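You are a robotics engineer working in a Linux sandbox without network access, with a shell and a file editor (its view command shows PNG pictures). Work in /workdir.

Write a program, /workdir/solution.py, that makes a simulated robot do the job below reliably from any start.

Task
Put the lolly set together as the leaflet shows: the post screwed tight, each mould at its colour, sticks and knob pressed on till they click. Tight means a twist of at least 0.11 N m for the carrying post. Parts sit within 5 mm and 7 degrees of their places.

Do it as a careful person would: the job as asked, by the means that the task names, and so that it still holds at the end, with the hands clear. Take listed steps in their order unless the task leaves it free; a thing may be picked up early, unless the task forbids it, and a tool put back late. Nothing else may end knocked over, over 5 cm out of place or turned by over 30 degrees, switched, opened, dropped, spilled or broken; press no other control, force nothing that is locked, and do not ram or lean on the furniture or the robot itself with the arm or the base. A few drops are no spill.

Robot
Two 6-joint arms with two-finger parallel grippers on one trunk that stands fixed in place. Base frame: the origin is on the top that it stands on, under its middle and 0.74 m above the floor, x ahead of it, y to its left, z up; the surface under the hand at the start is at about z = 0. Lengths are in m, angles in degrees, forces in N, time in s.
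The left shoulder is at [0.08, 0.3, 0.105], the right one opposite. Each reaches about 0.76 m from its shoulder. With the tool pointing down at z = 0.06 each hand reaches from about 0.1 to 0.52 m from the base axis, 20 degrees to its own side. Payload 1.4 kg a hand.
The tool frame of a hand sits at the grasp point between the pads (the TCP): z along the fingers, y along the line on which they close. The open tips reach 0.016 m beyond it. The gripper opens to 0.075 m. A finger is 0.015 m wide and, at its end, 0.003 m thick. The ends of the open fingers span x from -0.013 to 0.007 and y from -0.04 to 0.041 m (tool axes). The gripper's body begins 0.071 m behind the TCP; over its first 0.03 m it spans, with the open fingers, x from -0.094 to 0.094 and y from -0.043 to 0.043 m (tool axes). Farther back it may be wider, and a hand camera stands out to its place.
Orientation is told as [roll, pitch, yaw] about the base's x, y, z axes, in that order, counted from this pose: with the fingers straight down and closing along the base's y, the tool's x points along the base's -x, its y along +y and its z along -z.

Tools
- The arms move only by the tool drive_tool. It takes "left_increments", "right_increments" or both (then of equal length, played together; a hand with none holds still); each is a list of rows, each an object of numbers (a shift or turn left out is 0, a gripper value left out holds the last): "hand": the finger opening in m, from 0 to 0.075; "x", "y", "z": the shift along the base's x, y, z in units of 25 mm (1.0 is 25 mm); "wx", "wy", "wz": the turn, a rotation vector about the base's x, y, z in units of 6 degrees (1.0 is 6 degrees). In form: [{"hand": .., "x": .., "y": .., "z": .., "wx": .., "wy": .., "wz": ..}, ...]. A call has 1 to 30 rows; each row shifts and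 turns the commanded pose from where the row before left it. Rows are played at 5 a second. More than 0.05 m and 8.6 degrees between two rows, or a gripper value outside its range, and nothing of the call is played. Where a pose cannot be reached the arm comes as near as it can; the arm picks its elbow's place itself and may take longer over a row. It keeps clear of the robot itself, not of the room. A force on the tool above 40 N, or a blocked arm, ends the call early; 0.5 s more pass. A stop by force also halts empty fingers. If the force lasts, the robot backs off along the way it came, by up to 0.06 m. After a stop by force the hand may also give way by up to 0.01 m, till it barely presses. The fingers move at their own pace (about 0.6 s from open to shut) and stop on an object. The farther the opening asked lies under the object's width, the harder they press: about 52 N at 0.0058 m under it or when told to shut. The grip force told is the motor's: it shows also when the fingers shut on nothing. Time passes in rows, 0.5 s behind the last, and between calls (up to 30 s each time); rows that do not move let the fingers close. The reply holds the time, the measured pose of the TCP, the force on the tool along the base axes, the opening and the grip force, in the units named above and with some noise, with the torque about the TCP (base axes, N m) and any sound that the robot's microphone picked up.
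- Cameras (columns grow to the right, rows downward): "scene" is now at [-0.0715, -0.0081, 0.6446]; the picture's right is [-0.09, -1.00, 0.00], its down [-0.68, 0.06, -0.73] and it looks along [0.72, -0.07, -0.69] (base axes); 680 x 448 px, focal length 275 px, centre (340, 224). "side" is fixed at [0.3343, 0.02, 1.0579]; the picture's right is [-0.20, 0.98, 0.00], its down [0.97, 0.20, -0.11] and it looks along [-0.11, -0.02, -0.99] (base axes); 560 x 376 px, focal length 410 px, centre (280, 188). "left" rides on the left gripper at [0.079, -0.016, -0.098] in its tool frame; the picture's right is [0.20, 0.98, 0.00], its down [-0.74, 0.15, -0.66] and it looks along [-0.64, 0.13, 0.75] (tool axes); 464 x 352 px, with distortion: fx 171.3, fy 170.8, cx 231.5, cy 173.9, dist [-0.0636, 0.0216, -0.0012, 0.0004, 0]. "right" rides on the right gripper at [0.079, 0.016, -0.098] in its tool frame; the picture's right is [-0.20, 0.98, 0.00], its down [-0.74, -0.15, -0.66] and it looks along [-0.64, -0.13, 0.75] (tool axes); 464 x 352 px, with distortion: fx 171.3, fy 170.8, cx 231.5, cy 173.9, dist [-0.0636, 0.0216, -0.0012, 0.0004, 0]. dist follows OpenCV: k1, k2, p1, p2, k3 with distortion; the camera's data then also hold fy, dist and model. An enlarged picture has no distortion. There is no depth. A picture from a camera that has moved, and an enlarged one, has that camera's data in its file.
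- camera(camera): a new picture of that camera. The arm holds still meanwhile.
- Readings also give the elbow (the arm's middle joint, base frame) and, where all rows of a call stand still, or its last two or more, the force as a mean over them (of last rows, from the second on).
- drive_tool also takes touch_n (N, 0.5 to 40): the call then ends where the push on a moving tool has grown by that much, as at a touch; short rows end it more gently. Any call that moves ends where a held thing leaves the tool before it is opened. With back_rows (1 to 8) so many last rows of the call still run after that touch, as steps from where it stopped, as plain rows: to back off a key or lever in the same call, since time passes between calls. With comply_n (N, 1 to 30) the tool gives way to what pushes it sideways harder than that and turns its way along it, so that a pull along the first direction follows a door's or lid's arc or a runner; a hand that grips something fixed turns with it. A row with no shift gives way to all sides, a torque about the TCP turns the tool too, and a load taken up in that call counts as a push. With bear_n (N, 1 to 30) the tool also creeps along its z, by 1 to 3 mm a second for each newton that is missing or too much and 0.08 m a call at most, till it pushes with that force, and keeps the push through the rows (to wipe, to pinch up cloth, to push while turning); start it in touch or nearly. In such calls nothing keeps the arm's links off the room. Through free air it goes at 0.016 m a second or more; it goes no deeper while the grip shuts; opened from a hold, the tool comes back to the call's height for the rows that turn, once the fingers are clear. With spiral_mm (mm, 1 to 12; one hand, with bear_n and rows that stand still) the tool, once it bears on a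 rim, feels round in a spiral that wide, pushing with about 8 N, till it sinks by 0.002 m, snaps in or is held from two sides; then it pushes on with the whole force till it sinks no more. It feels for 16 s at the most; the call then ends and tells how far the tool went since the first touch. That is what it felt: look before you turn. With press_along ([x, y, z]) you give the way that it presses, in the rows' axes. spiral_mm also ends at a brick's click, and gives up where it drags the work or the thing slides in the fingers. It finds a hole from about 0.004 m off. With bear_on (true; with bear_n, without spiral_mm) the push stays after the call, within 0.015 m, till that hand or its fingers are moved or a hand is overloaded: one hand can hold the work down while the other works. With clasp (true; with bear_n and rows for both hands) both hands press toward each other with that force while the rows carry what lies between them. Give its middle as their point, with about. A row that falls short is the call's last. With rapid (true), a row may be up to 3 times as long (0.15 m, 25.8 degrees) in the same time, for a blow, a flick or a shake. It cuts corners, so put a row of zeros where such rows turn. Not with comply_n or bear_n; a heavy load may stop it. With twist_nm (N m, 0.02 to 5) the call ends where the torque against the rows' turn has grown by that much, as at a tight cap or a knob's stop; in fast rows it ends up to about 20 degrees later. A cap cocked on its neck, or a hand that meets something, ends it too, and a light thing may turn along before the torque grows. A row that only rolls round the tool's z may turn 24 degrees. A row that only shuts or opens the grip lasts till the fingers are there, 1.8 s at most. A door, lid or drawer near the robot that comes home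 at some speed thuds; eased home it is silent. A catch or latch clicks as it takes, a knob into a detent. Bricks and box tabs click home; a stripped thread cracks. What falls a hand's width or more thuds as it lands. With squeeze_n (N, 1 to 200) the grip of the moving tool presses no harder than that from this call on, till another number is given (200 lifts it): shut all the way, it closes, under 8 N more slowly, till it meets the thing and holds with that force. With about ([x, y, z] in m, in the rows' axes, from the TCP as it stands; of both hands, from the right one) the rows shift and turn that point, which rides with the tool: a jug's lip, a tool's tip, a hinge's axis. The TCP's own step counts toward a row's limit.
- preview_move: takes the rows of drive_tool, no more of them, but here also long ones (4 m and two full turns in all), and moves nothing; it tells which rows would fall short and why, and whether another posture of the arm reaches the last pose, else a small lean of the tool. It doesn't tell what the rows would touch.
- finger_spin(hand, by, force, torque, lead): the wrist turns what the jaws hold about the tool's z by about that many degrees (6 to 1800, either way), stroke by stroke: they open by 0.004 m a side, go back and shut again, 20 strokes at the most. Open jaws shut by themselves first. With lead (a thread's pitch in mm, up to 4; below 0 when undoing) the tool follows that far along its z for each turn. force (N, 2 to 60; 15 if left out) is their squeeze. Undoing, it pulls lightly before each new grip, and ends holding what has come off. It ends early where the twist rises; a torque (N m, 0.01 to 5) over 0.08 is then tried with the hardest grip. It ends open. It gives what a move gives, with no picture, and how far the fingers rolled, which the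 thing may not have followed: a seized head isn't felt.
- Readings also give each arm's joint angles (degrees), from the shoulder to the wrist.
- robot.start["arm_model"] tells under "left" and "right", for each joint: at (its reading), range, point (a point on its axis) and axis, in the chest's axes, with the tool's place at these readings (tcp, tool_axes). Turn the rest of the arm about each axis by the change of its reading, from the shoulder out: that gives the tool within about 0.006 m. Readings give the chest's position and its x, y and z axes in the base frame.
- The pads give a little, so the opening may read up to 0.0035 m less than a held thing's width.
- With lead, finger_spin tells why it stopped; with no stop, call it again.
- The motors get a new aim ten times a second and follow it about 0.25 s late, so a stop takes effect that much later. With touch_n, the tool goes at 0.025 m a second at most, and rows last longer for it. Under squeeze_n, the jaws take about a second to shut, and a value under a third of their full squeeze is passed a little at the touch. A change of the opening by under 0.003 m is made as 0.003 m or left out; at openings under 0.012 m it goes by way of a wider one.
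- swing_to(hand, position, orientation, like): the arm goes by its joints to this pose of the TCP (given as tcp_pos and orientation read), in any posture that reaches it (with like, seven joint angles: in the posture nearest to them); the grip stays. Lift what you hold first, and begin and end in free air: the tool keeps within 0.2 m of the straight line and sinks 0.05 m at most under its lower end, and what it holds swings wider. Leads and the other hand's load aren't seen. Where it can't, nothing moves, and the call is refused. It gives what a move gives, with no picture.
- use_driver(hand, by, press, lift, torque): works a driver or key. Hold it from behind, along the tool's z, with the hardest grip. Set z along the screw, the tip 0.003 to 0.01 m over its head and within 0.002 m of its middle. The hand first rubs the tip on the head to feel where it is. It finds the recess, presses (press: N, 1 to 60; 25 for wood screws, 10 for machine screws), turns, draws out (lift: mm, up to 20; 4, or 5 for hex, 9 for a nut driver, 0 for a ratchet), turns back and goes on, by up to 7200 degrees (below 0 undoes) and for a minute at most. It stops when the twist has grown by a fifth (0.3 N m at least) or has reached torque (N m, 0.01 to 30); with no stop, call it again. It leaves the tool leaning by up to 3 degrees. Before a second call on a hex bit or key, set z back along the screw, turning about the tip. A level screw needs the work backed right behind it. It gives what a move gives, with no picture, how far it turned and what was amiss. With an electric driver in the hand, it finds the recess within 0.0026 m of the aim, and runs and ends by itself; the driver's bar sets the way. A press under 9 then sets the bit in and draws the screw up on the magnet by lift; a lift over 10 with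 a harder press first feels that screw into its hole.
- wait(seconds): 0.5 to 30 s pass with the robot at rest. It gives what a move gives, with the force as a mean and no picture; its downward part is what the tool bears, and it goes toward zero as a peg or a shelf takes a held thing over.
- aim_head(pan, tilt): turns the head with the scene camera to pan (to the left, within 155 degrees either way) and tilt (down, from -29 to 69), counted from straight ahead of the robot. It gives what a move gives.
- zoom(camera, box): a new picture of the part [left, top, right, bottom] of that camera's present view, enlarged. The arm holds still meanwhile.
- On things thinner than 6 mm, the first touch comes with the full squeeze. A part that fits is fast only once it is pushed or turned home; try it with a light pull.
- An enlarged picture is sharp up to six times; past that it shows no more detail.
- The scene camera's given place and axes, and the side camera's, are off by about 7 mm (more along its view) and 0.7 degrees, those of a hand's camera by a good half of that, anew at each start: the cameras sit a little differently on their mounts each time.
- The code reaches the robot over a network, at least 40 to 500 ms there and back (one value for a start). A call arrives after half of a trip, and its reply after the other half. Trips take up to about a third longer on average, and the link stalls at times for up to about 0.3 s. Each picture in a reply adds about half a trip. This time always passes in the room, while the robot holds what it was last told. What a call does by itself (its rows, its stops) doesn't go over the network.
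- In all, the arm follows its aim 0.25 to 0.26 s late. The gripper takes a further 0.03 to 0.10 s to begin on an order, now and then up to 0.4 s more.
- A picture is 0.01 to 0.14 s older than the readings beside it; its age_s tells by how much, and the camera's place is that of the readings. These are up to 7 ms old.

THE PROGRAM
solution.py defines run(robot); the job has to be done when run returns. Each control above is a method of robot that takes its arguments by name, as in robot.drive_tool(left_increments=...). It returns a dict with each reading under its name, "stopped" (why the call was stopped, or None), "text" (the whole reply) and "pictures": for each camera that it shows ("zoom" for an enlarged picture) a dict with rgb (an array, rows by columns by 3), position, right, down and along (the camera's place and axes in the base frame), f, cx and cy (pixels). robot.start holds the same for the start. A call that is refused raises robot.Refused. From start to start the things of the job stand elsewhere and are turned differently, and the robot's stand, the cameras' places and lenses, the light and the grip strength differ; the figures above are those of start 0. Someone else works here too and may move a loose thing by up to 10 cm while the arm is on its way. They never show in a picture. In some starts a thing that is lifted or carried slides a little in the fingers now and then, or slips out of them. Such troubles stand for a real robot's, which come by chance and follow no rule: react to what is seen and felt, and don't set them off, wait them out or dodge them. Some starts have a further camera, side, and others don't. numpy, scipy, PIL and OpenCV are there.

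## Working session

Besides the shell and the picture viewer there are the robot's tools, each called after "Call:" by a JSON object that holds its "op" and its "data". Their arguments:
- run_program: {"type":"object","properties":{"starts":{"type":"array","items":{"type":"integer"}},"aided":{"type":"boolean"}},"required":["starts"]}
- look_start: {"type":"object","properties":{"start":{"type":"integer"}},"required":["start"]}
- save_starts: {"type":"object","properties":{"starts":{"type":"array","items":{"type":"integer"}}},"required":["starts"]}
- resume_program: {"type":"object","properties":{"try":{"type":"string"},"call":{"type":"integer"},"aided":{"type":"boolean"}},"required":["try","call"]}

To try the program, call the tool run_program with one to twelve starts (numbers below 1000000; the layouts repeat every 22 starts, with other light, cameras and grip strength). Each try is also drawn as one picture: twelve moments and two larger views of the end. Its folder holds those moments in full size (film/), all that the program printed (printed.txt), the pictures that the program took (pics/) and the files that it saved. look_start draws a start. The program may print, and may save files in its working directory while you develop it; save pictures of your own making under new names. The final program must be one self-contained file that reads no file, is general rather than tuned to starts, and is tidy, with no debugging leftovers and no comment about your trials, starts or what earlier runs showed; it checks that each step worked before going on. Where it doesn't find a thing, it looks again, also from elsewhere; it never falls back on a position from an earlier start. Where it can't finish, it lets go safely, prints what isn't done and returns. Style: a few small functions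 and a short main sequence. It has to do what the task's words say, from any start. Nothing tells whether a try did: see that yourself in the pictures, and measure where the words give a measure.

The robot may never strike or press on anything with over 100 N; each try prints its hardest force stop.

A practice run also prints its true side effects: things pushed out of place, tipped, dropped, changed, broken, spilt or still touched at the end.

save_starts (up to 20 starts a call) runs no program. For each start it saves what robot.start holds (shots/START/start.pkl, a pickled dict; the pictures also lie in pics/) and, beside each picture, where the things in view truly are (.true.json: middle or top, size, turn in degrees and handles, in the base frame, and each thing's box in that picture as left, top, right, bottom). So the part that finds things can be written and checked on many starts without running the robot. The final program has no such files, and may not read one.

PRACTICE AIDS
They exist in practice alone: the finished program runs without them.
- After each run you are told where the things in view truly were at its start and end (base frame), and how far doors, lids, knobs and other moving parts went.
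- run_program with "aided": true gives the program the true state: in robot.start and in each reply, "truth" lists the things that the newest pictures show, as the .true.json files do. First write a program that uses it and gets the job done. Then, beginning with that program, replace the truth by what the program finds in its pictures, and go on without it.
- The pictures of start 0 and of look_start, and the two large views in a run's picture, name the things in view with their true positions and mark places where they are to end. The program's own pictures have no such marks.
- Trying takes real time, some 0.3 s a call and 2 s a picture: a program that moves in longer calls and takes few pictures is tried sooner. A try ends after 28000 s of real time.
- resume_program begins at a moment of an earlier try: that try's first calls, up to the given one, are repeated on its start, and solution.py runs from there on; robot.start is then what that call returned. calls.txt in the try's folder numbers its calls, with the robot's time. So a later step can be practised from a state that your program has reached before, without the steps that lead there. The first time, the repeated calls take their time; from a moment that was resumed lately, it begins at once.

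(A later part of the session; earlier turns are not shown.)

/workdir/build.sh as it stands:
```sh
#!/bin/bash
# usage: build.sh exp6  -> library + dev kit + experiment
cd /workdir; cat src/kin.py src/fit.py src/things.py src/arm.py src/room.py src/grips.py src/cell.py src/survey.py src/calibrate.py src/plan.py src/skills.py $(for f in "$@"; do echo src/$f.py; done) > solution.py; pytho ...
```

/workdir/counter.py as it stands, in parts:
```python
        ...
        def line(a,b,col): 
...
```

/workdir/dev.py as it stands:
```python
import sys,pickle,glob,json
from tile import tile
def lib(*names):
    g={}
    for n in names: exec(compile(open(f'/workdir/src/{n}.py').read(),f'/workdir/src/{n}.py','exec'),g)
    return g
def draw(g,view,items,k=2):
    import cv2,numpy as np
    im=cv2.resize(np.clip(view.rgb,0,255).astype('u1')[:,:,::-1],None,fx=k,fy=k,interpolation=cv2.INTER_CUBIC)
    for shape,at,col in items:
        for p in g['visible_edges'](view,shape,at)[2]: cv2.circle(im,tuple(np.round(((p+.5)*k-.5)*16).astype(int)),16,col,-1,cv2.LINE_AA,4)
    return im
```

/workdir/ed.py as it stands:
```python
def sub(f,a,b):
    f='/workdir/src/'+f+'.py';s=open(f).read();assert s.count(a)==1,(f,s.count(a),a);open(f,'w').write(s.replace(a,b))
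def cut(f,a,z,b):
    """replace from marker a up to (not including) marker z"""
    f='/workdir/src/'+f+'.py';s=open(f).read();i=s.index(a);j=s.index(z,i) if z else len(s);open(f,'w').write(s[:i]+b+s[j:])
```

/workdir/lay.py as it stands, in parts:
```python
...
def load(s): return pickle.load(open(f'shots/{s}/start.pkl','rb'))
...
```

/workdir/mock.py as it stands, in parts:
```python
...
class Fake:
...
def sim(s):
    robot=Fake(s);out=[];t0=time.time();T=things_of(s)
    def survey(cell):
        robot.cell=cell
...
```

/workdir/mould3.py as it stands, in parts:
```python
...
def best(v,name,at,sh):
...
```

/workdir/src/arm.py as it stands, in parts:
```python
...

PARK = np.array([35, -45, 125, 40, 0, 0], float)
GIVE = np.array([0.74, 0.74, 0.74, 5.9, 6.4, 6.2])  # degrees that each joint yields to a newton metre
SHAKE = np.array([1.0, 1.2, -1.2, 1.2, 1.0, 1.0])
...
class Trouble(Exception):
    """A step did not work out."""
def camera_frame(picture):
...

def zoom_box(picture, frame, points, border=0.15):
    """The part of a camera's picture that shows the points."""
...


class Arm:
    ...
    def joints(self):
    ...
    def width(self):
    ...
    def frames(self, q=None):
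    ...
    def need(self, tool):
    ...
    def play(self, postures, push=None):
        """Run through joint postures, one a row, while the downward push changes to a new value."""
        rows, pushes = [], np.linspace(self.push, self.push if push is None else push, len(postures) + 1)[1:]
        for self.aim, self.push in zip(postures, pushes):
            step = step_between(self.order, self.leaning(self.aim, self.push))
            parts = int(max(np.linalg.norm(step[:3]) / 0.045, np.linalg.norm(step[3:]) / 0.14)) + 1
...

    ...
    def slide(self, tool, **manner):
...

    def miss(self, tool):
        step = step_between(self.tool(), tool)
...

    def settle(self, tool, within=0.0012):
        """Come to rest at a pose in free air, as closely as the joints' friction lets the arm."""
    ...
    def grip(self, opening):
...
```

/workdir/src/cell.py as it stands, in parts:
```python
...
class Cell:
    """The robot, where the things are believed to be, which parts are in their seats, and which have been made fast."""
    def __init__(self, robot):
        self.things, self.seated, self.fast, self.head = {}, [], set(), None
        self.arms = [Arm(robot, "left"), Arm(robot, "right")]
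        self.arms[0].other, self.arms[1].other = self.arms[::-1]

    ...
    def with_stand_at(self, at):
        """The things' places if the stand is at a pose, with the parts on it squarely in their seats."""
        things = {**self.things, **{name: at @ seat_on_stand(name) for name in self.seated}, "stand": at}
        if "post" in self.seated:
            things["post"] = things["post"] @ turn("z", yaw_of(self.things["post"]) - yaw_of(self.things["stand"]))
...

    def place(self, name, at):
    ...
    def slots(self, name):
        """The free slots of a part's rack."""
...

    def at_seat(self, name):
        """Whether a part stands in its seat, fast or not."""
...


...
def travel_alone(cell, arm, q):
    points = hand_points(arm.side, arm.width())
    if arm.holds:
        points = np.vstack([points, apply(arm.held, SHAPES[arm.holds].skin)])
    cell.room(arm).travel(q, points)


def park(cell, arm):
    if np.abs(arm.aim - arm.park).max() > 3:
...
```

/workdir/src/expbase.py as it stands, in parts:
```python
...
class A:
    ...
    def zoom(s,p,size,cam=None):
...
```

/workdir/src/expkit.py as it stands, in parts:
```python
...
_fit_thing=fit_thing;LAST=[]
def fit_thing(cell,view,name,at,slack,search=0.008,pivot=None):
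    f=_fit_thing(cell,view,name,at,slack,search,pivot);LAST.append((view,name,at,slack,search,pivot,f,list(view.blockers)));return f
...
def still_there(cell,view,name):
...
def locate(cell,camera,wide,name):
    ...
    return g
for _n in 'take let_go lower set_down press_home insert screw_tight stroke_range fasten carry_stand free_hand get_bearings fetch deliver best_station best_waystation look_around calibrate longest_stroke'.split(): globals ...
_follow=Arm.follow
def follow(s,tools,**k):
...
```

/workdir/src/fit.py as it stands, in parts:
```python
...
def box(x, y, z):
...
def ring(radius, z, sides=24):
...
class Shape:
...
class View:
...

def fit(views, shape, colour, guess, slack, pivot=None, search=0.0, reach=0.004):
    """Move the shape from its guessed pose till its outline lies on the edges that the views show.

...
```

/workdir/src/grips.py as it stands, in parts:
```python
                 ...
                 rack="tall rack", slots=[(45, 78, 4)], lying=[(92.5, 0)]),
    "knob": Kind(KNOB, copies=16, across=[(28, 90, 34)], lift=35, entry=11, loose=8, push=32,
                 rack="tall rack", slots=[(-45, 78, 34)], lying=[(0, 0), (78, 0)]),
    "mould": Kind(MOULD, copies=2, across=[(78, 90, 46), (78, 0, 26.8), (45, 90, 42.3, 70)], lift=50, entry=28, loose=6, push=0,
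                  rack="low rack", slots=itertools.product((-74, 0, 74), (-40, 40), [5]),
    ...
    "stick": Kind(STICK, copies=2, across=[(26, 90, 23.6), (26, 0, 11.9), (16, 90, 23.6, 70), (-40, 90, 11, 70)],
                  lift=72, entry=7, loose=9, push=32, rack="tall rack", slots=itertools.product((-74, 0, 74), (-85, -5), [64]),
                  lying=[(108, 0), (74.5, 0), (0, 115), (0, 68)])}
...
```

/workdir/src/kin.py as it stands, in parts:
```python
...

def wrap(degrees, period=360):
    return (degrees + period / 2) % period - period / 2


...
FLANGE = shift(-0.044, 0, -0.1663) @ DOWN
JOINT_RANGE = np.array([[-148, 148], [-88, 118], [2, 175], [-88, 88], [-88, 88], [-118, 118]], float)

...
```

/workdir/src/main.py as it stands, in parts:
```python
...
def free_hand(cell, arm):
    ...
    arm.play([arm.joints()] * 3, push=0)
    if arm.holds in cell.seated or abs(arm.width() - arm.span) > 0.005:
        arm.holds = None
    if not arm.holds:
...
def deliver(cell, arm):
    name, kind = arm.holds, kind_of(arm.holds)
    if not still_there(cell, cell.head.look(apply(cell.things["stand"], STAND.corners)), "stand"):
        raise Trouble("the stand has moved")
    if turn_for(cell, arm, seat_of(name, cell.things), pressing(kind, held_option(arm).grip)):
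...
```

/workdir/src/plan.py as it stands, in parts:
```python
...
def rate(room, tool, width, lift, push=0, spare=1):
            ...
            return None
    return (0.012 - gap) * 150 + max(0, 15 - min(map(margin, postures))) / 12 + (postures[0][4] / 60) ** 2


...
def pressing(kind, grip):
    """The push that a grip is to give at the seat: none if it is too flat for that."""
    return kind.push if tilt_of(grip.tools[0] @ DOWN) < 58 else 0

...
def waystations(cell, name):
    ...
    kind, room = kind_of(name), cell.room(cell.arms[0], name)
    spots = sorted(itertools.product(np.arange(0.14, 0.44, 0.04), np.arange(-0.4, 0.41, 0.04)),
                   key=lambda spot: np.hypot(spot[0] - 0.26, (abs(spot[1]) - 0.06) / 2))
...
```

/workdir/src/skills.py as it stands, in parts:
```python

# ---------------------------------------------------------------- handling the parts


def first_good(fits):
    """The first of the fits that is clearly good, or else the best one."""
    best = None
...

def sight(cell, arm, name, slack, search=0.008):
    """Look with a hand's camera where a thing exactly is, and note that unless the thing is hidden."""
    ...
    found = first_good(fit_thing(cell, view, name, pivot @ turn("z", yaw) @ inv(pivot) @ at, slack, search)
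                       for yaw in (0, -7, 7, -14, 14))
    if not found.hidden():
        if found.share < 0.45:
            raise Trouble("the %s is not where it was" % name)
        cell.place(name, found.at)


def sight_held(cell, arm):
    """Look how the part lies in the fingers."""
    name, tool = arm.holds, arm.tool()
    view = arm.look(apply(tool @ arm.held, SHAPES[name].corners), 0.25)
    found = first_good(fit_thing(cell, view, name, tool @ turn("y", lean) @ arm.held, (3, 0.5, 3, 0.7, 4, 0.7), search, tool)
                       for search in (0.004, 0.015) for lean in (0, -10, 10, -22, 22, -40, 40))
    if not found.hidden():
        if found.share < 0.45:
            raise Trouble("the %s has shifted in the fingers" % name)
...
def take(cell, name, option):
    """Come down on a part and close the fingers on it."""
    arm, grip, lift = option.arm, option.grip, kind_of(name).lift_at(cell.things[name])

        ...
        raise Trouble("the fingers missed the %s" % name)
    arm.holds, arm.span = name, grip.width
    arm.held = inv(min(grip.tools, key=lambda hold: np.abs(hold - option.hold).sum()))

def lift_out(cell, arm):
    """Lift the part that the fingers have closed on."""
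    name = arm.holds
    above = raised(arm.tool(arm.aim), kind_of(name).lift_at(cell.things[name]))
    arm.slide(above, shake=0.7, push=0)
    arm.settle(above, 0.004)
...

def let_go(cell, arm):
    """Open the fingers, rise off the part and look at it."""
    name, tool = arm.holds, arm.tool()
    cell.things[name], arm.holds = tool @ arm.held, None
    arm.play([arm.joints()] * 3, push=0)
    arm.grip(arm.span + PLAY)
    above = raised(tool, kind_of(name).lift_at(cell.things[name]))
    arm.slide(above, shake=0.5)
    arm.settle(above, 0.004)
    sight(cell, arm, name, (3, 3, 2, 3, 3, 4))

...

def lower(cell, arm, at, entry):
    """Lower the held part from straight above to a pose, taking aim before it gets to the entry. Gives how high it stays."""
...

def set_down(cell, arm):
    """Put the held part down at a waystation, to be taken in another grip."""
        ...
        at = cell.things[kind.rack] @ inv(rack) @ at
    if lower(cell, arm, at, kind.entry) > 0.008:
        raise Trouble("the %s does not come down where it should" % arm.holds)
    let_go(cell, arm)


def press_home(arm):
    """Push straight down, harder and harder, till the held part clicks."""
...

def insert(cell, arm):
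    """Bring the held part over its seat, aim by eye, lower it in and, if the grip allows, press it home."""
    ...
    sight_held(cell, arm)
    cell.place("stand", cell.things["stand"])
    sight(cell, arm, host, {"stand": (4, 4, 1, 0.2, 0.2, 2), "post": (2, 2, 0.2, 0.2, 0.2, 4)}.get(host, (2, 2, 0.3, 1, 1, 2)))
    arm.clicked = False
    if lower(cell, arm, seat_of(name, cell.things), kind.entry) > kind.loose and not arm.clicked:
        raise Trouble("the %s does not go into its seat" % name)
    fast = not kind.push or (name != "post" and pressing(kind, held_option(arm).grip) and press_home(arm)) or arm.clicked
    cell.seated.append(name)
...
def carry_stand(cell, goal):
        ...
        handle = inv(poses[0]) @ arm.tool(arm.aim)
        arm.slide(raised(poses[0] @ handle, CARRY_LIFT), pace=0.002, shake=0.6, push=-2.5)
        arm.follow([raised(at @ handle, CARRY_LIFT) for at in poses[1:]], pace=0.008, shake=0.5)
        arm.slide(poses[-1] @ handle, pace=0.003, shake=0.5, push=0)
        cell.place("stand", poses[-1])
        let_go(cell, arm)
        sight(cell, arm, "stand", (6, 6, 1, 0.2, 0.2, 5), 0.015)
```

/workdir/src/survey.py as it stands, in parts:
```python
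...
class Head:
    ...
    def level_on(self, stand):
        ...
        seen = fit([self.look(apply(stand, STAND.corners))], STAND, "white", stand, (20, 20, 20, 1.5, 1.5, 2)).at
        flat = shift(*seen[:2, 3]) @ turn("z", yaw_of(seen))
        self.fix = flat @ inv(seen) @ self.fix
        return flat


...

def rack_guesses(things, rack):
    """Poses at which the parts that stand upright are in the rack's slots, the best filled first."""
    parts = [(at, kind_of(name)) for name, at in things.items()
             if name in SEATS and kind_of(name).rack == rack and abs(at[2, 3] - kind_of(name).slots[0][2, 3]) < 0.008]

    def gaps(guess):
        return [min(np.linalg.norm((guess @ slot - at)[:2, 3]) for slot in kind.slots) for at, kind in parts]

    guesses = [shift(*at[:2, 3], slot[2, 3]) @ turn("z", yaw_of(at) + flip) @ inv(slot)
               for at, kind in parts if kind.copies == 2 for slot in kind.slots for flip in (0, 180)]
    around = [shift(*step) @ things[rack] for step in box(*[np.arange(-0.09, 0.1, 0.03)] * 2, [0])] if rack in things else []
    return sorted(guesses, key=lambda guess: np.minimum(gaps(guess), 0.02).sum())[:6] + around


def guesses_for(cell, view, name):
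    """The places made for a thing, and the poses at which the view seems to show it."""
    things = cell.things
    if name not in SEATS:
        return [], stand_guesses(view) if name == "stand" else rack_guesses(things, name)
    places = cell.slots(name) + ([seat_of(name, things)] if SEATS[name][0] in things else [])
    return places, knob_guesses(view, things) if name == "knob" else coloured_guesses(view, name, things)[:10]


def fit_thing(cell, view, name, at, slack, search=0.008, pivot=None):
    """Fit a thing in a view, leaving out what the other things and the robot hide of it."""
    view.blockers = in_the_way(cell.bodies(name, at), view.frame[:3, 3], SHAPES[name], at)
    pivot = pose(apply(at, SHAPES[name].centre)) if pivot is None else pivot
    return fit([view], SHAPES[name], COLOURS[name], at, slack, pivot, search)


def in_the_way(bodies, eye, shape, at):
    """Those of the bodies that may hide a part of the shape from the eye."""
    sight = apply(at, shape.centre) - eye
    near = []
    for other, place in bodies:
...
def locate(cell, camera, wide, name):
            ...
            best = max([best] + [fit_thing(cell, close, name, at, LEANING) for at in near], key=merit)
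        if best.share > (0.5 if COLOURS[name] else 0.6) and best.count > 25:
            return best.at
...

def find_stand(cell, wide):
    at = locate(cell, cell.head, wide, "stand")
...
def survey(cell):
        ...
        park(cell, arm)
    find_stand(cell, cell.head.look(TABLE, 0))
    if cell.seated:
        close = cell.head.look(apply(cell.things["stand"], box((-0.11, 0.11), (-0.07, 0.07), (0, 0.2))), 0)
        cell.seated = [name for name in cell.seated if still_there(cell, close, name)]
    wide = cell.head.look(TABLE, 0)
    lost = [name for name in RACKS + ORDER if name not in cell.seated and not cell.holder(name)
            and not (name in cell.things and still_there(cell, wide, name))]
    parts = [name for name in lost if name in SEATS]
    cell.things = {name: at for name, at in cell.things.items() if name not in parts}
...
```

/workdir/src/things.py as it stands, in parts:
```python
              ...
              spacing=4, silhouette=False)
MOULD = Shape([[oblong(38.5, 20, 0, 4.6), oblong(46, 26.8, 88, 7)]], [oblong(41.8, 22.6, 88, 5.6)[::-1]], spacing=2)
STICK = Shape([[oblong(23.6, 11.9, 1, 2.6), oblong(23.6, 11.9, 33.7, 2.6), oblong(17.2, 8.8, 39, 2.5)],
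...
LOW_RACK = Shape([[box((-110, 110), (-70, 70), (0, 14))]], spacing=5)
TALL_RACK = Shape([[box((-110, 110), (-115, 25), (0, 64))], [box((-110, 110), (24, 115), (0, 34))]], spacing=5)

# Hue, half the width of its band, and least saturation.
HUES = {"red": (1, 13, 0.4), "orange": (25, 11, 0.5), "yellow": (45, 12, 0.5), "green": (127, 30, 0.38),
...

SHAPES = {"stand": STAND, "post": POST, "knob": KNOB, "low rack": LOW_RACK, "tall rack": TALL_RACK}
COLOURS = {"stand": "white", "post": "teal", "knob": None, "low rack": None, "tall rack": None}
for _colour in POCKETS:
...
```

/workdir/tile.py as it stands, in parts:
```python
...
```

View /tmp/a.png

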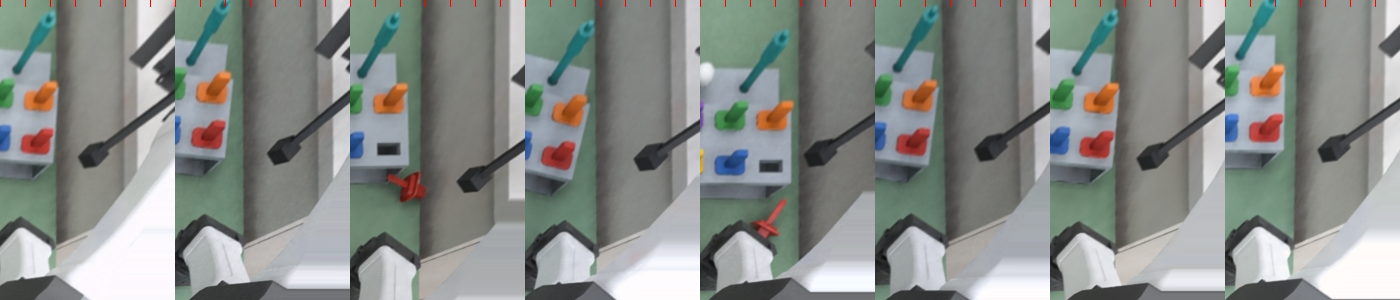

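```bash
cd /workdir; cp -r src src_v020; cat src/exp12.py; cat > /tmp/e1.py <<'E'
import sys; sys.path.insert(0,'/workdir')
from ed import *
# things
sub('things','MOULD = Shape([[oblong(38.5, 20, 0, 4.6), oblong(46, 26.8, 88, 7)]], [oblong(41.8, 22.6, 88, 5.6)[::-1]], spacing=2)',
 'MOULD = Shape([[oblong(39.5, 19.2, 0, 4.6), oblong(46.5, 26.9, 88, 7.2)]], [oblong(42.4, 22.7, 88, 6)[::-1]], spacing=2)')
sub('things','''(24, 115), (0, 34))]], spacing=5)
''','''(24, 115), (0, 34))]], spacing=5)
COUNTER = Shape([[box((50, 620), (-70, -8), (0, 180))], [box((50, 620), (-70, -50), (180, 450))]], spacing=6, silhouette=False)
''')
sub('things','"tall rack": TALL_RACK}','"tall rack": TALL_RACK, "counter": COUNTER}')
sub('things','"low rack": None, "tall rack": None}','"low rack": None, "tall rack": None, "counter": None}')
# kin
sub('kin','[2, 175]','[24, 175]')
sub('kin','''def wrap(degrees''','''def flat(t):
    """The pose on the table, upright, that is nearest to t."""
    return shift(*t[:2, 3]) @ turn("z", yaw_of(t))


def wrap(degrees''')
sub('survey','''        flat = shift(*seen[:2, 3]) @ turn("z", yaw_of(seen))
        self.fix = flat @ inv(seen) @ self.fix
        return flat
''','''        self.fix = flat(seen) @ inv(seen) @ self.fix
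        return flat(seen)
''')
# arm
sub('arm','''def zoom_box(''','''def most_push(tool):
    """The hardest downward push (N) that the soft wrist gives with the tool in this attitude."""
    return min(34.0, 18 / GIVE[3] / (np.hypot(*tool[:2, :3] @ (0.044, 0, 0.24)) + 0.001))


def zoom_box(''')
sub('arm','''        """Run through joint postures, one a row, while the downward push changes to a new value."""
        rows, pushes = [], np.linspace(self.push, self.push if push is None else push, len(postures) + 1)[1:]
        for self.aim, self.push in zip(postures, pushes):
''','''        """Run through joint postures, one a row, while the downward push changes to a new value, or through several."""
        rows, stages = [], np.r_[self.push, self.push if push is None else push]
        pushes = np.interp(np.linspace(0, len(stages) - 1, len(postures) + 1)[1:], range(len(stages)), stages)
        for self.aim, self.push in zip(postures, pushes):
''')
sub('arm','''    def miss(self, tool):''','''    def press(self, tool, force):
        """Push straight down at a pose, and ease off in the same call, before the strained arm counts as blocked."""
        q = self.need(tool)
        self.play([q + SHAKE * 0.5 * (-1) ** k for k in range(19)] + [q], [0.7 * force, force, force, 0.7 * force, 7])

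    def above(self, tool):
        return self.tool()[2, 3] - tool[2, 3]

    def miss(self, tool):''')
# grips
sub('grips','entry=11, loose=8, push=32','entry=11, loose=8, push=26')
sub('grips','lift=72, entry=7, loose=9, push=32','lift=72, entry=56, loose=45, push=16')
sub('grips','(45, 90, 42.3, 70)','(45, 90, 43, 70)')
# cell
sub('cell','''        things = {**self.things, **{name: at @ seat_on_stand(name) for name in self.seated}, "stand": at}
''','''        things = {**self.things, "stand": at}
        for name in self.seated:
            things[name] = at @ seat_on_stand(name)
            if name not in self.fast:
                things[name][2, 3] = self.things[name][2, 3]
''')
sub('cell','''    def at_seat(self, name):''','''    def lift_of(self, name):
        """How far a part has to rise to come free."""
        at = self.things[name]
        return kind_of(name).lift_at(at) - ((at - seat_of(name, self.things))[2, 3] if name in self.seated else 0)

    def note_seated(self, name, fast):
        self.seated += [name] * (name not in self.seated)
        self.fast |= {name} if fast else set()

    def at_seat(self, name):''')
# plan
sub('plan','''    return (0.012 - gap) * 150 + max(0, 15 - min(map(margin, postures))) / 12 + (postures[0][4] / 60) ** 2
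''','''    stretch = max(0, 60 - min(q[2] for q in postures))
    return (0.012 - gap) * 150 + max(0, 15 - min(map(margin, postures))) / 12 + (postures[0][4] / 60) ** 2 + (stretch / 18) ** 2
''')
sub('plan','return kind.push if tilt_of(grip.tools[0] @ DOWN) < 58 else 0','return kind.push if most_push(grip.tools[0]) >= max(kind.push, 16) else 0')
sub('plan','np.arange(-0.4, 0.41, 0.04)','np.arange(-0.28, 0.29, 0.04)')
E
python /tmp/e1.py; cat > pk.py <<'E'
from dev import *
from lay import truth,load
import numpy as np,types
g=lib('kin','fit','things','arm','room','grips','cell');globals().update(g)
np.set_printoptions(precision=3,suppress=True)
cell=Cell(types.SimpleNamespace(start=load(0)));arm=cell.arms[1];eye=np.array([-.083,0,.628])
pts=box(np.arange(.12,.5,.01),np.arange(-.48,-.0,.01),[0.0,.08])
for q in ([-35,-45,125,40,0,0],[-12,-40,108,40,0,0],[-12,-45,115,40,0,0],[-15,-50,115,50,0,0],[-10,-50,120,35,0,0],[-10,-55,120,45,0,0],[-14,-55,122,40,0,0],[-8,-55,122,40,0,0]):
    q=np.array(q,float);hid=np.zeros(len(pts),bool)
    B=arm_bodies(arm,q)
    for sh,at in B[:-1]: hid|=sh.hides(apply(inv(at),eye),apply(inv(at),pts),0)
    P=np.vstack([apply(at,sh.corners) for sh,at in B[:4]])
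    print(q,arm.tool(q)[:3,3],'tilt %.0f'%tilt_of(arm.tool(q)@DOWN),'hidden',hid.sum(),pts[hid].max(0) if hid.any() else '',P.min(0),P.max(0),'elbow',arm.frames(q)[1][:3,3])
E
python pk.py
```

```text
def run(robot):
    robot=Spy(robot)
    pic=robot.camera(camera='right')['pictures']
    robot.start=dict(robot.start,pictures=pic)
    arm=Arm(robot,'right');arm.push=7;arm.take_stock()
    def tr():
        r=robot.camera(camera='right');log([(t['name'],t['centre'],t['yaw'],t['tilt']) for t in r['truth'] if 'yellow' in t['name']])
    t0=arm.tool()
    def ramp(peak):
        q=arm.joints();rows=[]
        pushes=np.r_[np.linspace(arm.push,peak,10)[1:],[peak]*4,np.linspace(peak,3,10)[1:],3,3]
        for k,p in enumerate(pushes):
            step=step_between(arm.order,arm.leaning(q+SHAKE*.6*(-1)**k*(k<len(pushes)-1),p));v=np.r_[step[:3]/.025,np.degrees(step[3:])/6]
            rows.append(dict(zip(("x", "y", "z", "wx", "wy", "wz"), v.tolist())));arm.order=stepped(arm.order,step)
        arm.push=3;arm.aim=q
        try: arm.drive(rows)
        except Trouble as e: log(e)
        log('peak',peak,D(t0,arm.tool()),st(arm));tr()
    ramp(14)
    arm.play([arm.joints()]*3,push=0);arm.grip(.04)
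    t=arm.tool()@turn('y',-33)
    if tilt_of(t@DOWN)<40: t=arm.tool()@turn('y',33)
    arm.slide(t,shake=1);arm.settle(t);arm.grip(0);log('tilt',tilt_of(t@DOWN),arm.joints());t0=arm.tool()
    for peak in (20,27,34):
        ramp(peak)
[-35. -45. 125.  40.   0.   0.] [ 0.262 -0.443  0.233] tilt 60 hidden 168 [ 0.28 -0.3   0.08] [ 0.121 -0.488  0.186] [ 0.3   -0.317  0.382] elbow [-0.08  -0.204  0.289]
[-12. -40. 108.  40.   0.   0.] [ 0.32  -0.356  0.337] tilt 72 hidden 108 [ 0.39 -0.29  0.08] [ 0.163 -0.409  0.263] [ 0.346 -0.28   0.46 ] elbow [-0.09  -0.269  0.304]
[-12. -45. 115.  40.   0.   0.] [ 0.304 -0.353  0.307] tilt 70 hidden 144 [ 0.36 -0.29  0.08] [ 0.145 -0.406  0.237] [ 0.33  -0.277  0.433] elbow [-0.106 -0.265  0.288]
[-15. -50. 115.  50.   0.   0.] [ 0.262 -0.355  0.29 ] tilt 65 hidden 166 [ 0.44 -0.29  0.08] [ 0.101 -0.408  0.231] [ 0.29  -0.277  0.427] elbow [-0.119 -0.253  0.271]
[-10. -50. 120.  35.   0.   0.] [ 0.3   -0.343  0.309] tilt 75 hidden 171 [ 0.38 -0.29  0.08] [ 0.141 -0.397  0.228] [ 0.325 -0.269  0.427] elbow [-0.122 -0.268  0.271]
[-10. -55. 120.  45.   0.   0.] [ 0.264 -0.337  0.289] tilt 70 hidden 229 [ 0.49 -0.29  0.08] [ 0.104 -0.392  0.219] [ 0.289 -0.262  0.416] elbow [-0.136 -0.266  0.253]
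[-14. -55. 122.  40.   0.   0.] [ 0.272 -0.354  0.293] tilt 73 hidden 188 [ 0.46 -0.29  0.08] [ 0.116 -0.405  0.217] [ 0.299 -0.276  0.415] elbow [-0.133 -0.252  0.253]
[ -8. -55. 122.  40.   0.   0.] [ 0.277 -0.331  0.293] tilt 73 hidden 242 [ 0.49 -0.28  0.08] [ 0.119 -0.387  0.217] [ 0.3   -0.259  0.415] elbow [-0.137 -0.273  0.253]
```

```bash
cd /workdir; cat >> pk.py <<'E'
for q in ([-35,-45,125,40,0,0],[-15,-40,108,40,0,0],[-20,-42,108,40,0,0],[-18,-35,100,45,0,0]):
  q=np.array(q,float);B=arm_bodies(arm,q);P=np.vstack([apply(at,sh.corners) for sh,at in B[:4]]);print(q,arm.tool(q)[:3,3],P.min(0),P.max(0))
  for y in np.arange(-.48,-.26,.03):
    row=''
    for z in (0,.08):
      pts=box(np.arange(.12,.5,.01),[y],[z]);k=np.zeros(len(pts),int)
      for i,(sh,at) in enumerate(B[:-1]): k[sh.hides(apply(inv(at),eye),apply(inv(at),pts),0)]=i+1
      row+=''.join('.FFPCabcdefghijklmnop'[i] for i in k)+' | '
    print('%.2f'%y,row)
E
python pk.py | tail -40
```

```text
[-10. -50. 120.  35.   0.   0.] [ 0.3   -0.343  0.309] tilt 75 hidden 171 [ 0.38 -0.29  0.08] [ 0.141 -0.397  0.228] [ 0.325 -0.269  0.427] elbow [-0.122 -0.268  0.271]
[-10. -55. 120.  45.   0.   0.] [ 0.264 -0.337  0.289] tilt 70 hidden 229 [ 0.49 -0.29  0.08] [ 0.104 -0.392  0.219] [ 0.289 -0.262  0.416] elbow [-0.136 -0.266  0.253]
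[-14. -55. 122.  40.   0.   0.] [ 0.272 -0.354  0.293] tilt 73 hidden 188 [ 0.46 -0.29  0.08] [ 0.116 -0.405  0.217] [ 0.299 -0.276  0.415] elbow [-0.133 -0.252  0.253]
[ -8. -55. 122.  40.   0.   0.] [ 0.277 -0.331  0.293] tilt 73 hidden 242 [ 0.49 -0.28  0.08] [ 0.119 -0.387  0.217] [ 0.3   -0.259  0.415] elbow [-0.137 -0.273  0.253]
[-35. -45. 125.  40.   0.   0.] [ 0.262 -0.443  0.233] [ 0.121 -0.488  0.186] [ 0.3   -0.317  0.382]
-0.48 jjjj.........CCCC..................... | jjjjjjjjjCCCCCCC...................... | 
-0.45 ii.................................... | jjjjj..CCCCCCCC....................... | 
-0.42 bbbaa................................. | j........CCC.......................... | 
-0.39 cbbaa................................. | ...................................... | 
-0.36 cbbaa................................. | aa.................................... | 
-0.33 baa................................... | aa.................................... | 
-0.30 ...................................... | a..................................... | 
-0.27 ...................................... | ...................................... | 
[-15. -40. 108.  40.   0.   0.] [ 0.317 -0.37   0.337] [ 0.161 -0.42   0.263] [ 0.344 -0.291  0.46 ]
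-0.48 ...................................... | ...................CCCCCCCC........... | 
-0.45 c..................................... | ...................................... | 
-0.42 cbba.................................. | ...................................... | 
-0.39 cbbbaa................................ | ...................................... | 
-0.36 bbbaa................................. | ba.................................... | 
-0.33 aaaa.................................. | aa.................................... | 
-0.30 ...................................... | aa.................................... | 
-0.27 ...................................... | ...................................... | 
[-20. -42. 108.  40.   0.   0.] [ 0.302 -0.389  0.346] [ 0.147 -0.436  0.267] [ 0.332 -0.302  0.466]
-0.48 ...................................... | ...................CCCCC.............. | 
-0.45 b..................................... | ...................................... | 
-0.42 cbbaa................................. | ...................................... | 
-0.39 cbbaaa................................ | ...................................... | 
-0.36 bbbaa................................. | aa.................................... | 
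-0.33 aaaa.................................. | aa.................................... | 
-0.30 ...................................... | aa.................................... | 
-0.27 ...................................... | ...................................... | 
[-18. -35. 100.  45.   0.   0.] [ 0.318 -0.385  0.354] [ 0.163 -0.435  0.285] [ 0.348 -0.302  0.481]
-0.48 ...................................... | ...................................... | 
-0.45 cc.................................... | ...................................... | 
-0.42 ccbba................................. | ...................................... | 
-0.39 ccbbaa................................ | ...................................... | 
-0.36 bbbaa................................. | ba.................................... | 
-0.33 aaaa.................................. | ba.................................... | 
-0.30 ...................................... | aa.................................... | 
-0.27 ...................................... | ...................................... | 
```

```bash
cd /workdir; cat > /tmp/e2.py <<'E'
import sys; sys.path.insert(0,'/workdir')
from ed import *
sub('arm','PARK = np.array([35, -45, 125, 40, 0, 0], float)','PARK = np.array([12, -35, 100, 48, 0, 0], float)')
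# survey
cut('survey','def rack_guesses(','def fit_thing(','''def rack_guesses(things, rack):
    """Poses at which the parts that stand upright are in the rack's slots, the best filled first."""
    parts = [(at[:2, 3] @ (1, 1j), np.array([slot[:2, 3] @ (1, 1j) for slot in kind_of(name).slots])) for name, at in things.items()
             if name in SEATS and kind_of(name).rack == rack and abs(at[2, 3] - kind_of(name).slots[0][2, 3]) < 0.008]
    ranked, guesses = [], []
    for (a, first), (b, second) in itertools.combinations(parts, 2):
        for s, t in itertools.product(first, second):
            if s != t and abs(abs(a - b) - abs(s - t)) < 0.012:
                spin = np.exp(1j * np.angle((b - a) / (t - s)))
                middle = (a + b - spin * (s + t)) / 2
                misses = sum(min(0.02, np.abs(middle + spin * slots - spot).min()) for spot, slots in parts)
                ranked.append((misses, shift(middle.real, middle.imag) @ turn("z", np.angle(spin, deg=True))))
    for _, at in sorted(ranked, key=lambda item: item[0]):
        if len(guesses) < 6 and all(np.abs(at - other)[:2].dot((0.1, 0, 0, 1)).max() > 0.015 for other in guesses):
            guesses.append(at)
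    return guesses


def guesses_for(cell, view, name):
    """The places made for a thing, and the poses at which the view seems to show it."""
    things = cell.things
    if name not in SEATS:
        around = [shift(*step) @ things[name] for step in box(*[np.arange(-0.09, 0.1, 0.03)] * 2, [0])] if name in things else []
        return [], (stand_guesses(view) if name == "stand" else rack_guesses(things, name)) + around
    places = cell.slots(name) + ([seat_of(name, things)] if SEATS[name][0] in things else [])
    guesses = knob_guesses(view, things) if name == "knob" else coloured_guesses(view, name, things)

    def over_a_hole(at):
        return tilt_of(at) < 30 and any(np.hypot(*(at - place)[:2, 3]) < 0.02 and (at - place)[2, 3] > 0.004 for place in places)

    return places, [at for at in guesses if not over_a_hole(at)][:None if name == "knob" else 10]


''')
sub('survey','and best.count > 25:','and best.count > (25 if name in SEATS else 60):')
cut('survey','def find_stand(','def survey(','''def follow_stand(cell):
    """Note where the stand has slid to, as the scene camera shows it. False if it is not near where it was."""
    at = cell.things["stand"]
    view = cell.head.look(apply(at, STAND.corners))
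    found = first_good(fit_thing(cell, view, "stand", at, RESTING, search) for search in (0.0, 0.015))
    if found.share > 0.55 and found.count > 60:
        cell.place("stand", flat(found.at))
        return True
    return False


def find_stand(cell):
    if "stand" in cell.things and follow_stand(cell):
        return
    at = locate(cell, cell.head, cell.head.look(TABLE, 0), "stand")
    at = look_around(cell, "stand") if at is None else at
    if not any(arm.calibrated for arm in cell.arms):
        at = cell.head.level_on(at)
    if any(name.endswith("mould") for name in cell.seated) and at[:3, 0] @ cell.things["stand"][:3, 0] < 0:
        at = at @ turn("z", 180)
    cell.place("stand", flat(at))


def find_counter(view):
    """The counter begins where the table's colour ends on the right."""
    x, y = np.meshgrid(np.arange(0.14, 0.56, 0.004), np.arange(0.0, -0.56, -0.002), indexing="ij")
    rgb = sample(view.rgb, view.project(np.dstack([x, y, 0 * x])))
    tint = rgb / (rgb.sum(2, keepdims=True) + 1)
    everywhere = sample(view.rgb, view.project(box(np.arange(0.14, 0.5, 0.01), np.arange(-0.36, 0.36, 0.01), [0]))[None])[0]
    tints = everywhere / (everywhere.sum(1, keepdims=True) + 1)
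    table = tints[np.argmax((cdist(tints, tints) < 0.01).sum(1))]
    unlike = np.percentile(np.linalg.norm(tint - table, axis=2), 15, axis=0)
    rise = np.where(y[0, 3:-3] < -0.37, unlike[6:] - unlike[:-6], 0)
    return shift(y=y[0, 3 + np.argmax(rise)])


''')
sub('survey','    find_stand(cell, cell.head.look(TABLE, 0))\n','    find_stand(cell)\n')
sub('survey','''    wide = cell.head.look(TABLE, 0)
    lost''','''    wide = cell.head.look(TABLE, 0)
    if "counter" not in cell.things:
        cell.things["counter"] = find_counter(wide)
    lost''')
# first_good moves to fit
s=open('/workdir/src/skills.py').read();i=s.index('def first_good');j=s.index('def sight(');fg=s[i:j]
open('/workdir/src/skills.py','w').write(s[:i]+s[j:])
sub('fit','def fit(views,',fg+'def fit(views,')
# skills
sub('skills','for yaw in (0, -7, 7, -14, 14))','for yaw in (0, -7, 7, -14, 14) if abs(yaw) <= 3 * slack[5])')
sub('skills','option.grip, kind_of(name).lift_at(cell.things[name])','option.grip, cell.lift_of(name)')
sub('skills','    arm.holds, arm.span = name, grip.width\n','    arm.holds, arm.span, arm.clicked = name, grip.width, False\n')
sub('skills','''    name = arm.holds
    above = raised(arm.tool(arm.aim), kind_of(name).lift_at(cell.things[name]))
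''','''    above = raised(arm.tool(arm.aim), cell.lift_of(arm.holds))
''')
sub('skills','''    name, tool = arm.holds, arm.tool()
    cell.things[name], arm.holds = tool @ arm.held, None
    arm.play([arm.joints()] * 3, push=0)
    arm.grip(arm.span + PLAY)
    above = raised(tool, kind_of(name).lift_at(cell.things[name]))
''','''    arm.play([arm.joints()] * 3, push=0)
    name, tool = arm.holds, arm.tool()
    cell.things[name], arm.holds = tool @ arm.held, None
    arm.grip(arm.span + PLAY)
    above = raised(tool, cell.lift_of(name))
''')
cut('skills','def lower(','def set_down(','''def sink(arm, tool, push):
    """Let the tool down toward a pose in short steps, for as long as it follows."""
    before = np.inf
    while before - arm.above(tool) > 0.002 and not arm.clicked:
        before = arm.above(tool)
        arm.slide(raised(tool, max(before - 0.007, 0)), pace=0.002, shake=0.7, push=push)


def lower(arm, at, loose):
    """Lower the held part from straight above to a pose, and try a little beside wherever it stops on a rim.

    Gives the tool's pose for the part to be all the way down."""
    kind, aim = kind_of(arm.holds), at @ inv(arm.held)
    outward = turn("z", np.degrees(np.arctan2(*(aim - arm.base)[1::-1, 3])))
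    arm.slide(raised(aim, kind.lift_at(at)), shake=1)
    for hop in HOPS:
        tool = pose(apply(outward, hop)) @ aim
        arm.slide(raised(tool, kind.entry + 0.007), shake=1)
        arm.settle(raised(tool, kind.entry + 0.007), 0.0008)
        sink(arm, tool, 0)
        sink(arm, tool, 2.5)
        if arm.above(tool) < loose or arm.clicked:
            return tool
        arm.slide(raised(arm.tool(), 0.004), push=0)
    raise Trouble("the %s does not come down where it should" % arm.holds)


''')
sub('skills','''    if lower(cell, arm, at, kind.entry) > 0.008:
        raise Trouble("the %s does not come down where it should" % arm.holds)
''','''    lower(arm, at, 0.008)
''')
cut('skills','def press_home(','def insert(','''def press_home(arm, tool):
    """Push straight down toward a pose, harder wherever it goes no deeper, till the held part clicks."""
    force, most = 8, most_push(tool)
    while not arm.clicked and force < most + 4:
        before = arm.above(tool)
        if before < -0.012:
            raise Trouble("the %s has gone past its seat" % arm.holds)
        arm.press(raised(tool, before), min(force, most))
        force += 4 * (before - arm.above(tool) < 0.003)
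    return arm.clicked


''')
cut('skills','    cell.place("stand", cell.things["stand"])\n','    let_go(cell, arm)\n    if not cell.at_seat','''    sight(cell, arm, host, {"stand": (4, 4, 1, 0.2, 0.2, 2), "post": (2, 2, 0.2, 0.2, 0.2, 4)}.get(host, (2, 2, 0.3, 1, 1, 2)))
    tool = lower(arm, seat_of(name, cell.things), kind.loose)
    cell.note_seated(name, not kind.push or name != "post" and press_home(arm, tool))
''')
sub('skills','''    arm.clicked = False
    fast = screw_tight(cell, arm) if name == "post" else press_home(arm)
    cell.fast |= {name} if fast else set()
''','''    home = raised(arm.tool(), (seat_of(name, cell.things) - cell.things[name])[2, 3])
    cell.note_seated(name, screw_tight(cell, arm) if name == "post" else press_home(arm, home))
''')
sub('skills','''        arm.slide(raised(poses[0] @ handle, CARRY_LIFT), pace=0.002, shake=0.6, push=-2.5)
        arm.follow([raised(at @ handle, CARRY_LIFT) for at in poses[1:]], pace=0.008, shake=0.5)
        arm.slide(poses[-1] @ handle, pace=0.003, shake=0.5, push=0)
        cell.place("stand", poses[-1])
''','''        try:
            arm.slide(raised(poses[0] @ handle, CARRY_LIFT), pace=0.002, shake=0.6, push=-2.5)
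            arm.follow([raised(at @ handle, CARRY_LIFT) for at in poses[1:]], pace=0.008, shake=0.5)
        finally:
            cell.place("stand", flat(arm.tool(arm.aim) @ inv(handle)))
            arm.slide(cell.things["stand"] @ handle, pace=0.003, shake=0.5, push=0)
''')
sub('skills','''# ---------------------------------------------------------------- handling the parts

''','''# ---------------------------------------------------------------- handling the parts

HOPS = np.vstack([np.zeros(3), ring(0.002, 0, 6)[[0, 3, 1, 4, 2, 5]], ring(0.004, 0, 2)])

''')
# main
sub('main','''    if arm.holds in cell.seated or abs(arm.width() - arm.span) > 0.005:
''','''    if arm.holds:
        cell.things[arm.holds] = arm.tool() @ arm.held
        if cell.at_seat(arm.holds):
            cell.note_seated(arm.holds, arm.clicked)
    if arm.holds in cell.seated or abs(arm.width() - arm.span) > 0.005:
''')
sub('main','''    if not still_there(cell, cell.head.look(apply(cell.things["stand"], STAND.corners)), "stand"):
''','''    if not follow_stand(cell):
''')
sub('expkit','lower set_down','lower sink set_down')
E
python /tmp/e2.py; ./build.sh main devkit expkit; sed -n 1,200p src/skills.py | sed -n 95,150p
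```

```text
        before = arm.above(tool)
        arm.slide(raised(tool, max(before - 0.007, 0)), pace=0.002, shake=0.7, push=push)


def lower(arm, at, loose):
    """Lower the held part from straight above to a pose, and try a little beside wherever it stops on a rim.

    Gives the tool's pose for the part to be all the way down."""
    kind, aim = kind_of(arm.holds), at @ inv(arm.held)
    outward = turn("z", np.degrees(np.arctan2(*(aim - arm.base)[1::-1, 3])))
    arm.slide(raised(aim, kind.lift_at(at)), shake=1)
    for hop in HOPS:
        tool = pose(apply(outward, hop)) @ aim
        arm.slide(raised(tool, kind.entry + 0.007), shake=1)
        arm.settle(raised(tool, kind.entry + 0.007), 0.0008)
        sink(arm, tool, 0)
        sink(arm, tool, 2.5)
        if arm.above(tool) < loose or arm.clicked:
            return tool
        arm.slide(raised(arm.tool(), 0.004), push=0)
    raise Trouble("the %s does not come down where it should" % arm.holds)


def set_down(cell, arm):
    """Put the held part down at a waystation, to be taken in another grip."""
    kind = kind_of(arm.holds)
    at, _ = best_waystation(cell, arm.holds, [held_option(arm)], spare=0)
    turn_for(cell, arm, at)
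    hover(cell, arm, raised(at, kind.lift_at(at)) @ inv(arm.held))
    sight_held(cell, arm)
    if tilt_of(at) < 30 and at[2, 3] > 0.002:
        rack = cell.things[kind.rack]
        sight(cell, arm, kind.rack, (3, 3, 1, 0.2, 0.2, 1.5), 0.005)
        at = cell.things[kind.rack] @ inv(rack) @ at
    lower(arm, at, 0.008)
    let_go(cell, arm)


def press_home(arm, tool):
    """Push straight down toward a pose, harder wherever it goes no deeper, till the held part clicks."""
    force, most = 8, most_push(tool)
    while not arm.clicked and force < most + 4:
        before = arm.above(tool)
        if before < -0.012:
            raise Trouble("the %s has gone past its seat" % arm.holds)
        arm.press(raised(tool, before), min(force, most))
        force += 4 * (before - arm.above(tool) < 0.003)
    return arm.clicked


def insert(cell, arm):
    """Bring the held part over its seat, aim by eye, lower it in and, if the grip allows, press it home."""
    name, kind = arm.holds, kind_of(arm.holds)
    host = SEATS[name][0]
    hover(cell, arm, raised(seat_of(name, cell.things), kind.lift) @ inv(arm.held))
    sight_held(cell, arm)
```

```bash
cd /workdir; cat > /tmp/e3.py <<'E'
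import sys; sys.path.insert(0,'/workdir')
from ed import *
sub('skills','def lower(arm, at, loose):','def lower(arm, at, entry, loose):')
sub('skills','''    kind, aim = kind_of(arm.holds), at @ inv(arm.held)
''','''    aim = at @ inv(arm.held)
''')
sub('skills','raised(aim, kind.lift_at(at))','raised(aim, kind_of(arm.holds).lift_at(at))')
sub('skills','''        arm.slide(raised(tool, kind.entry + 0.007), shake=1)
        arm.settle(raised(tool, kind.entry + 0.007), 0.0008)''','''        arm.slide(raised(tool, entry + 0.007), shake=1)
        arm.settle(raised(tool, entry + 0.007), 0.0008)''')
sub('skills','''    if tilt_of(at) < 30 and at[2, 3] > 0.002:
''','''    in_rack = tilt_of(at) < 30 and at[2, 3] > 0.002
    if in_rack:
''')
sub('skills','lower(arm, at, 0.008)','lower(arm, at, kind.entry if in_rack else 0.005, 0.008)')
sub('skills','seat_of(name, cell.things), kind.loose)','seat_of(name, cell.things), kind.entry, kind.loose)')
sub('skills','''        if found.share < 0.45:
            raise Trouble("the %s is not where it was" % name)
''','''        if found.share < 0.45:
            cell.forget(name)
            raise Trouble("the %s is not where it was" % name)
''')
sub('skills','''    cell.note_seated(name, screw_tight(cell, arm) if name == "post" else press_home(arm, home))
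''','''    fast = screw_tight(cell, arm) if name == "post" else press_home(arm, home)
    cell.tries[name] += 1
    if not fast and name != "post" and cell.tries[name] > 1 and arm.above(home) < 0.003:
        print("The %s is all the way down under the full push, though no click was heard." % name)
        fast = True
    cell.note_seated(name, fast)
''')
sub('cell','''self.fast, self.head = {}, [], set(), None
''','''self.fast, self.head = {}, [], set(), None
        self.tries = collections.Counter()
''')
sub('cell','''    def at_seat(self, name):
        """Whether a part stands in its seat, fast or not."""
''','''    def forget(self, name):
        """Drop the place of a loose part, so that it will be searched for."""
        if name in SEATS and name not in self.seated:
            self.things.pop(name, None)

    def at_seat(self, name):
        """Whether a part stands in its seat, fast or not."""
        if SEATS[name][0] not in self.things:
            return False
''')
sub('main','''    if arm.holds:
        cell.things[arm.holds] = arm.tool() @ arm.held
        if cell.at_seat(arm.holds):
            cell.note_seated(arm.holds, arm.clicked)
    if arm.holds in cell.seated or abs(arm.width() - arm.span) > 0.005:
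        arm.holds = None
''','''    name = arm.holds
    if name:
        cell.things[name] = arm.tool() @ arm.held
        if arm.clicked or cell.at_seat(name):
            cell.note_seated(name, arm.clicked)
        if name in cell.seated or abs(arm.width() - arm.span) > 0.005:
            arm.holds = None
            cell.forget(name)
''')
sub('survey','''        cell.place("stand", flat(found.at))
        return True
    return False
''','''        cell.place("stand", flat(found.at))
        return True
    return found.shown < 60
''')
E
python /tmp/e3.py; ./build.sh main devkit expkit; grep -n "clicked" src/{arm,skills,main}.py; cat > edge.py <<'E'
from dev import *
from lay import load
import numpy as np,cv2
g=lib('kin','fit','things','arm','room','grips','cell','survey');globals().update(g)
for d in ['020_start%d'%s for s in (0,2,3,4,5,7,10,12)]:
    f=f'runs/{d}/pics/011_zoom';p=json.load(open(f+'.json'));p['rgb']=cv2.imread(f+'.png')[:,:,::-1];v=View(p,camera_frame(p),white_of(p['rgb']))
    print(d,'%.3f'%find_counter(v)[1,3],end='; ')
print()
for s in range(26):
    p=load(s)['pictures']['scene'];print(s,'%.3f'%find_counter(View(p,camera_frame(p),white_of(p['rgb'])))[1,3],end='; ')
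E
python edge.py
```

```text
src/arm.py:58:        self.white, self.calibrated, self.clicked, self.other = 1.0, False, False, None
src/arm.py:116:        self.clicked |= any(word in self.reply.get("heard", "") for word in ("click", "snap"))
src/skills.py:55:    arm.holds, arm.span, arm.clicked = name, grip.width, False
src/skills.py:95:    while before - arm.above(tool) > 0.002 and not arm.clicked:
src/skills.py:113:        if arm.above(tool) < loose or arm.clicked:
src/skills.py:138:    while not arm.clicked and force < most + 4:
src/skills.py:144:    return arm.clicked
src/main.py:21:        if arm.clicked or cell.at_seat(name):
src/main.py:22:            cell.note_seated(name, arm.clicked)
020_start0 -0.414; 020_start2 -0.438; 020_start3 -0.442; 020_start4 -0.444; 020_start5 -0.498; 020_start7 -0.442; 020_start10 -0.432; 020_start12 -0.444; 
0 -0.416; 1 -0.378; 2 -0.434; 3 -0.436; 4 -0.440; 5 -0.496; 6 -0.458; 7 -0.434; 8 -0.448; 9 -0.438; 10 -0.432; 11 -0.496; 12 -0.444; 13 -0.488; 14 -0.442; 15 -0.440; 16 -0.458; 17 -0.436; 18 -0.448; 19 -0.420; 20 -0.450; 21 -0.372; 22 -0.406; 23 -0.372; 24 -0.450; 25 -0.450; 
```

```bash
cd /workdir; cat > edge2.py <<'E'
from dev import *
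from lay import load
import numpy as np,cv2
g=lib('kin','fit','things','arm','room','grips','cell','survey');globals().update(g)
ims=[]
def add(v):
    x,y=np.meshgrid(np.arange(.6,0.0,-.002),np.arange(-.25,-.6,-.002),indexing='ij')
    top=sample(v.rgb,v.project(np.dstack([x,y,0*x])));im=np.clip(top,0,255).astype('u1')[:,:,::-1].copy()
    e=find_counter(v)[1,3];k=int((-.25-e)/.002);cv2.line(im,(k,0),(k,20),(0,0,255),1);ims.append(im);print('%.3f'%e,end=' ')
for s in (1,21,23,22,19):
    p=load(s)['pictures']['scene'];add(View(p,camera_frame(p),white_of(p['rgb'])))
for d in ('019_start1','019_start16','019_start9'):
    f=sorted(glob.glob(f'runs/{d}/pics/*zoom.png'))[0][:-4];p=json.load(open(f+'.json'));p['rgb']=cv2.imread(f+'.png')[:,:,::-1];add(View(p,camera_frame(p),white_of(p['rgb'])))
tile(ims,'/tmp/a.png',8,300)
E
python edge2.py
```

```text
-0.378 -0.372 -0.372 -0.406 -0.420 -0.438 -0.456 -0.438 
```

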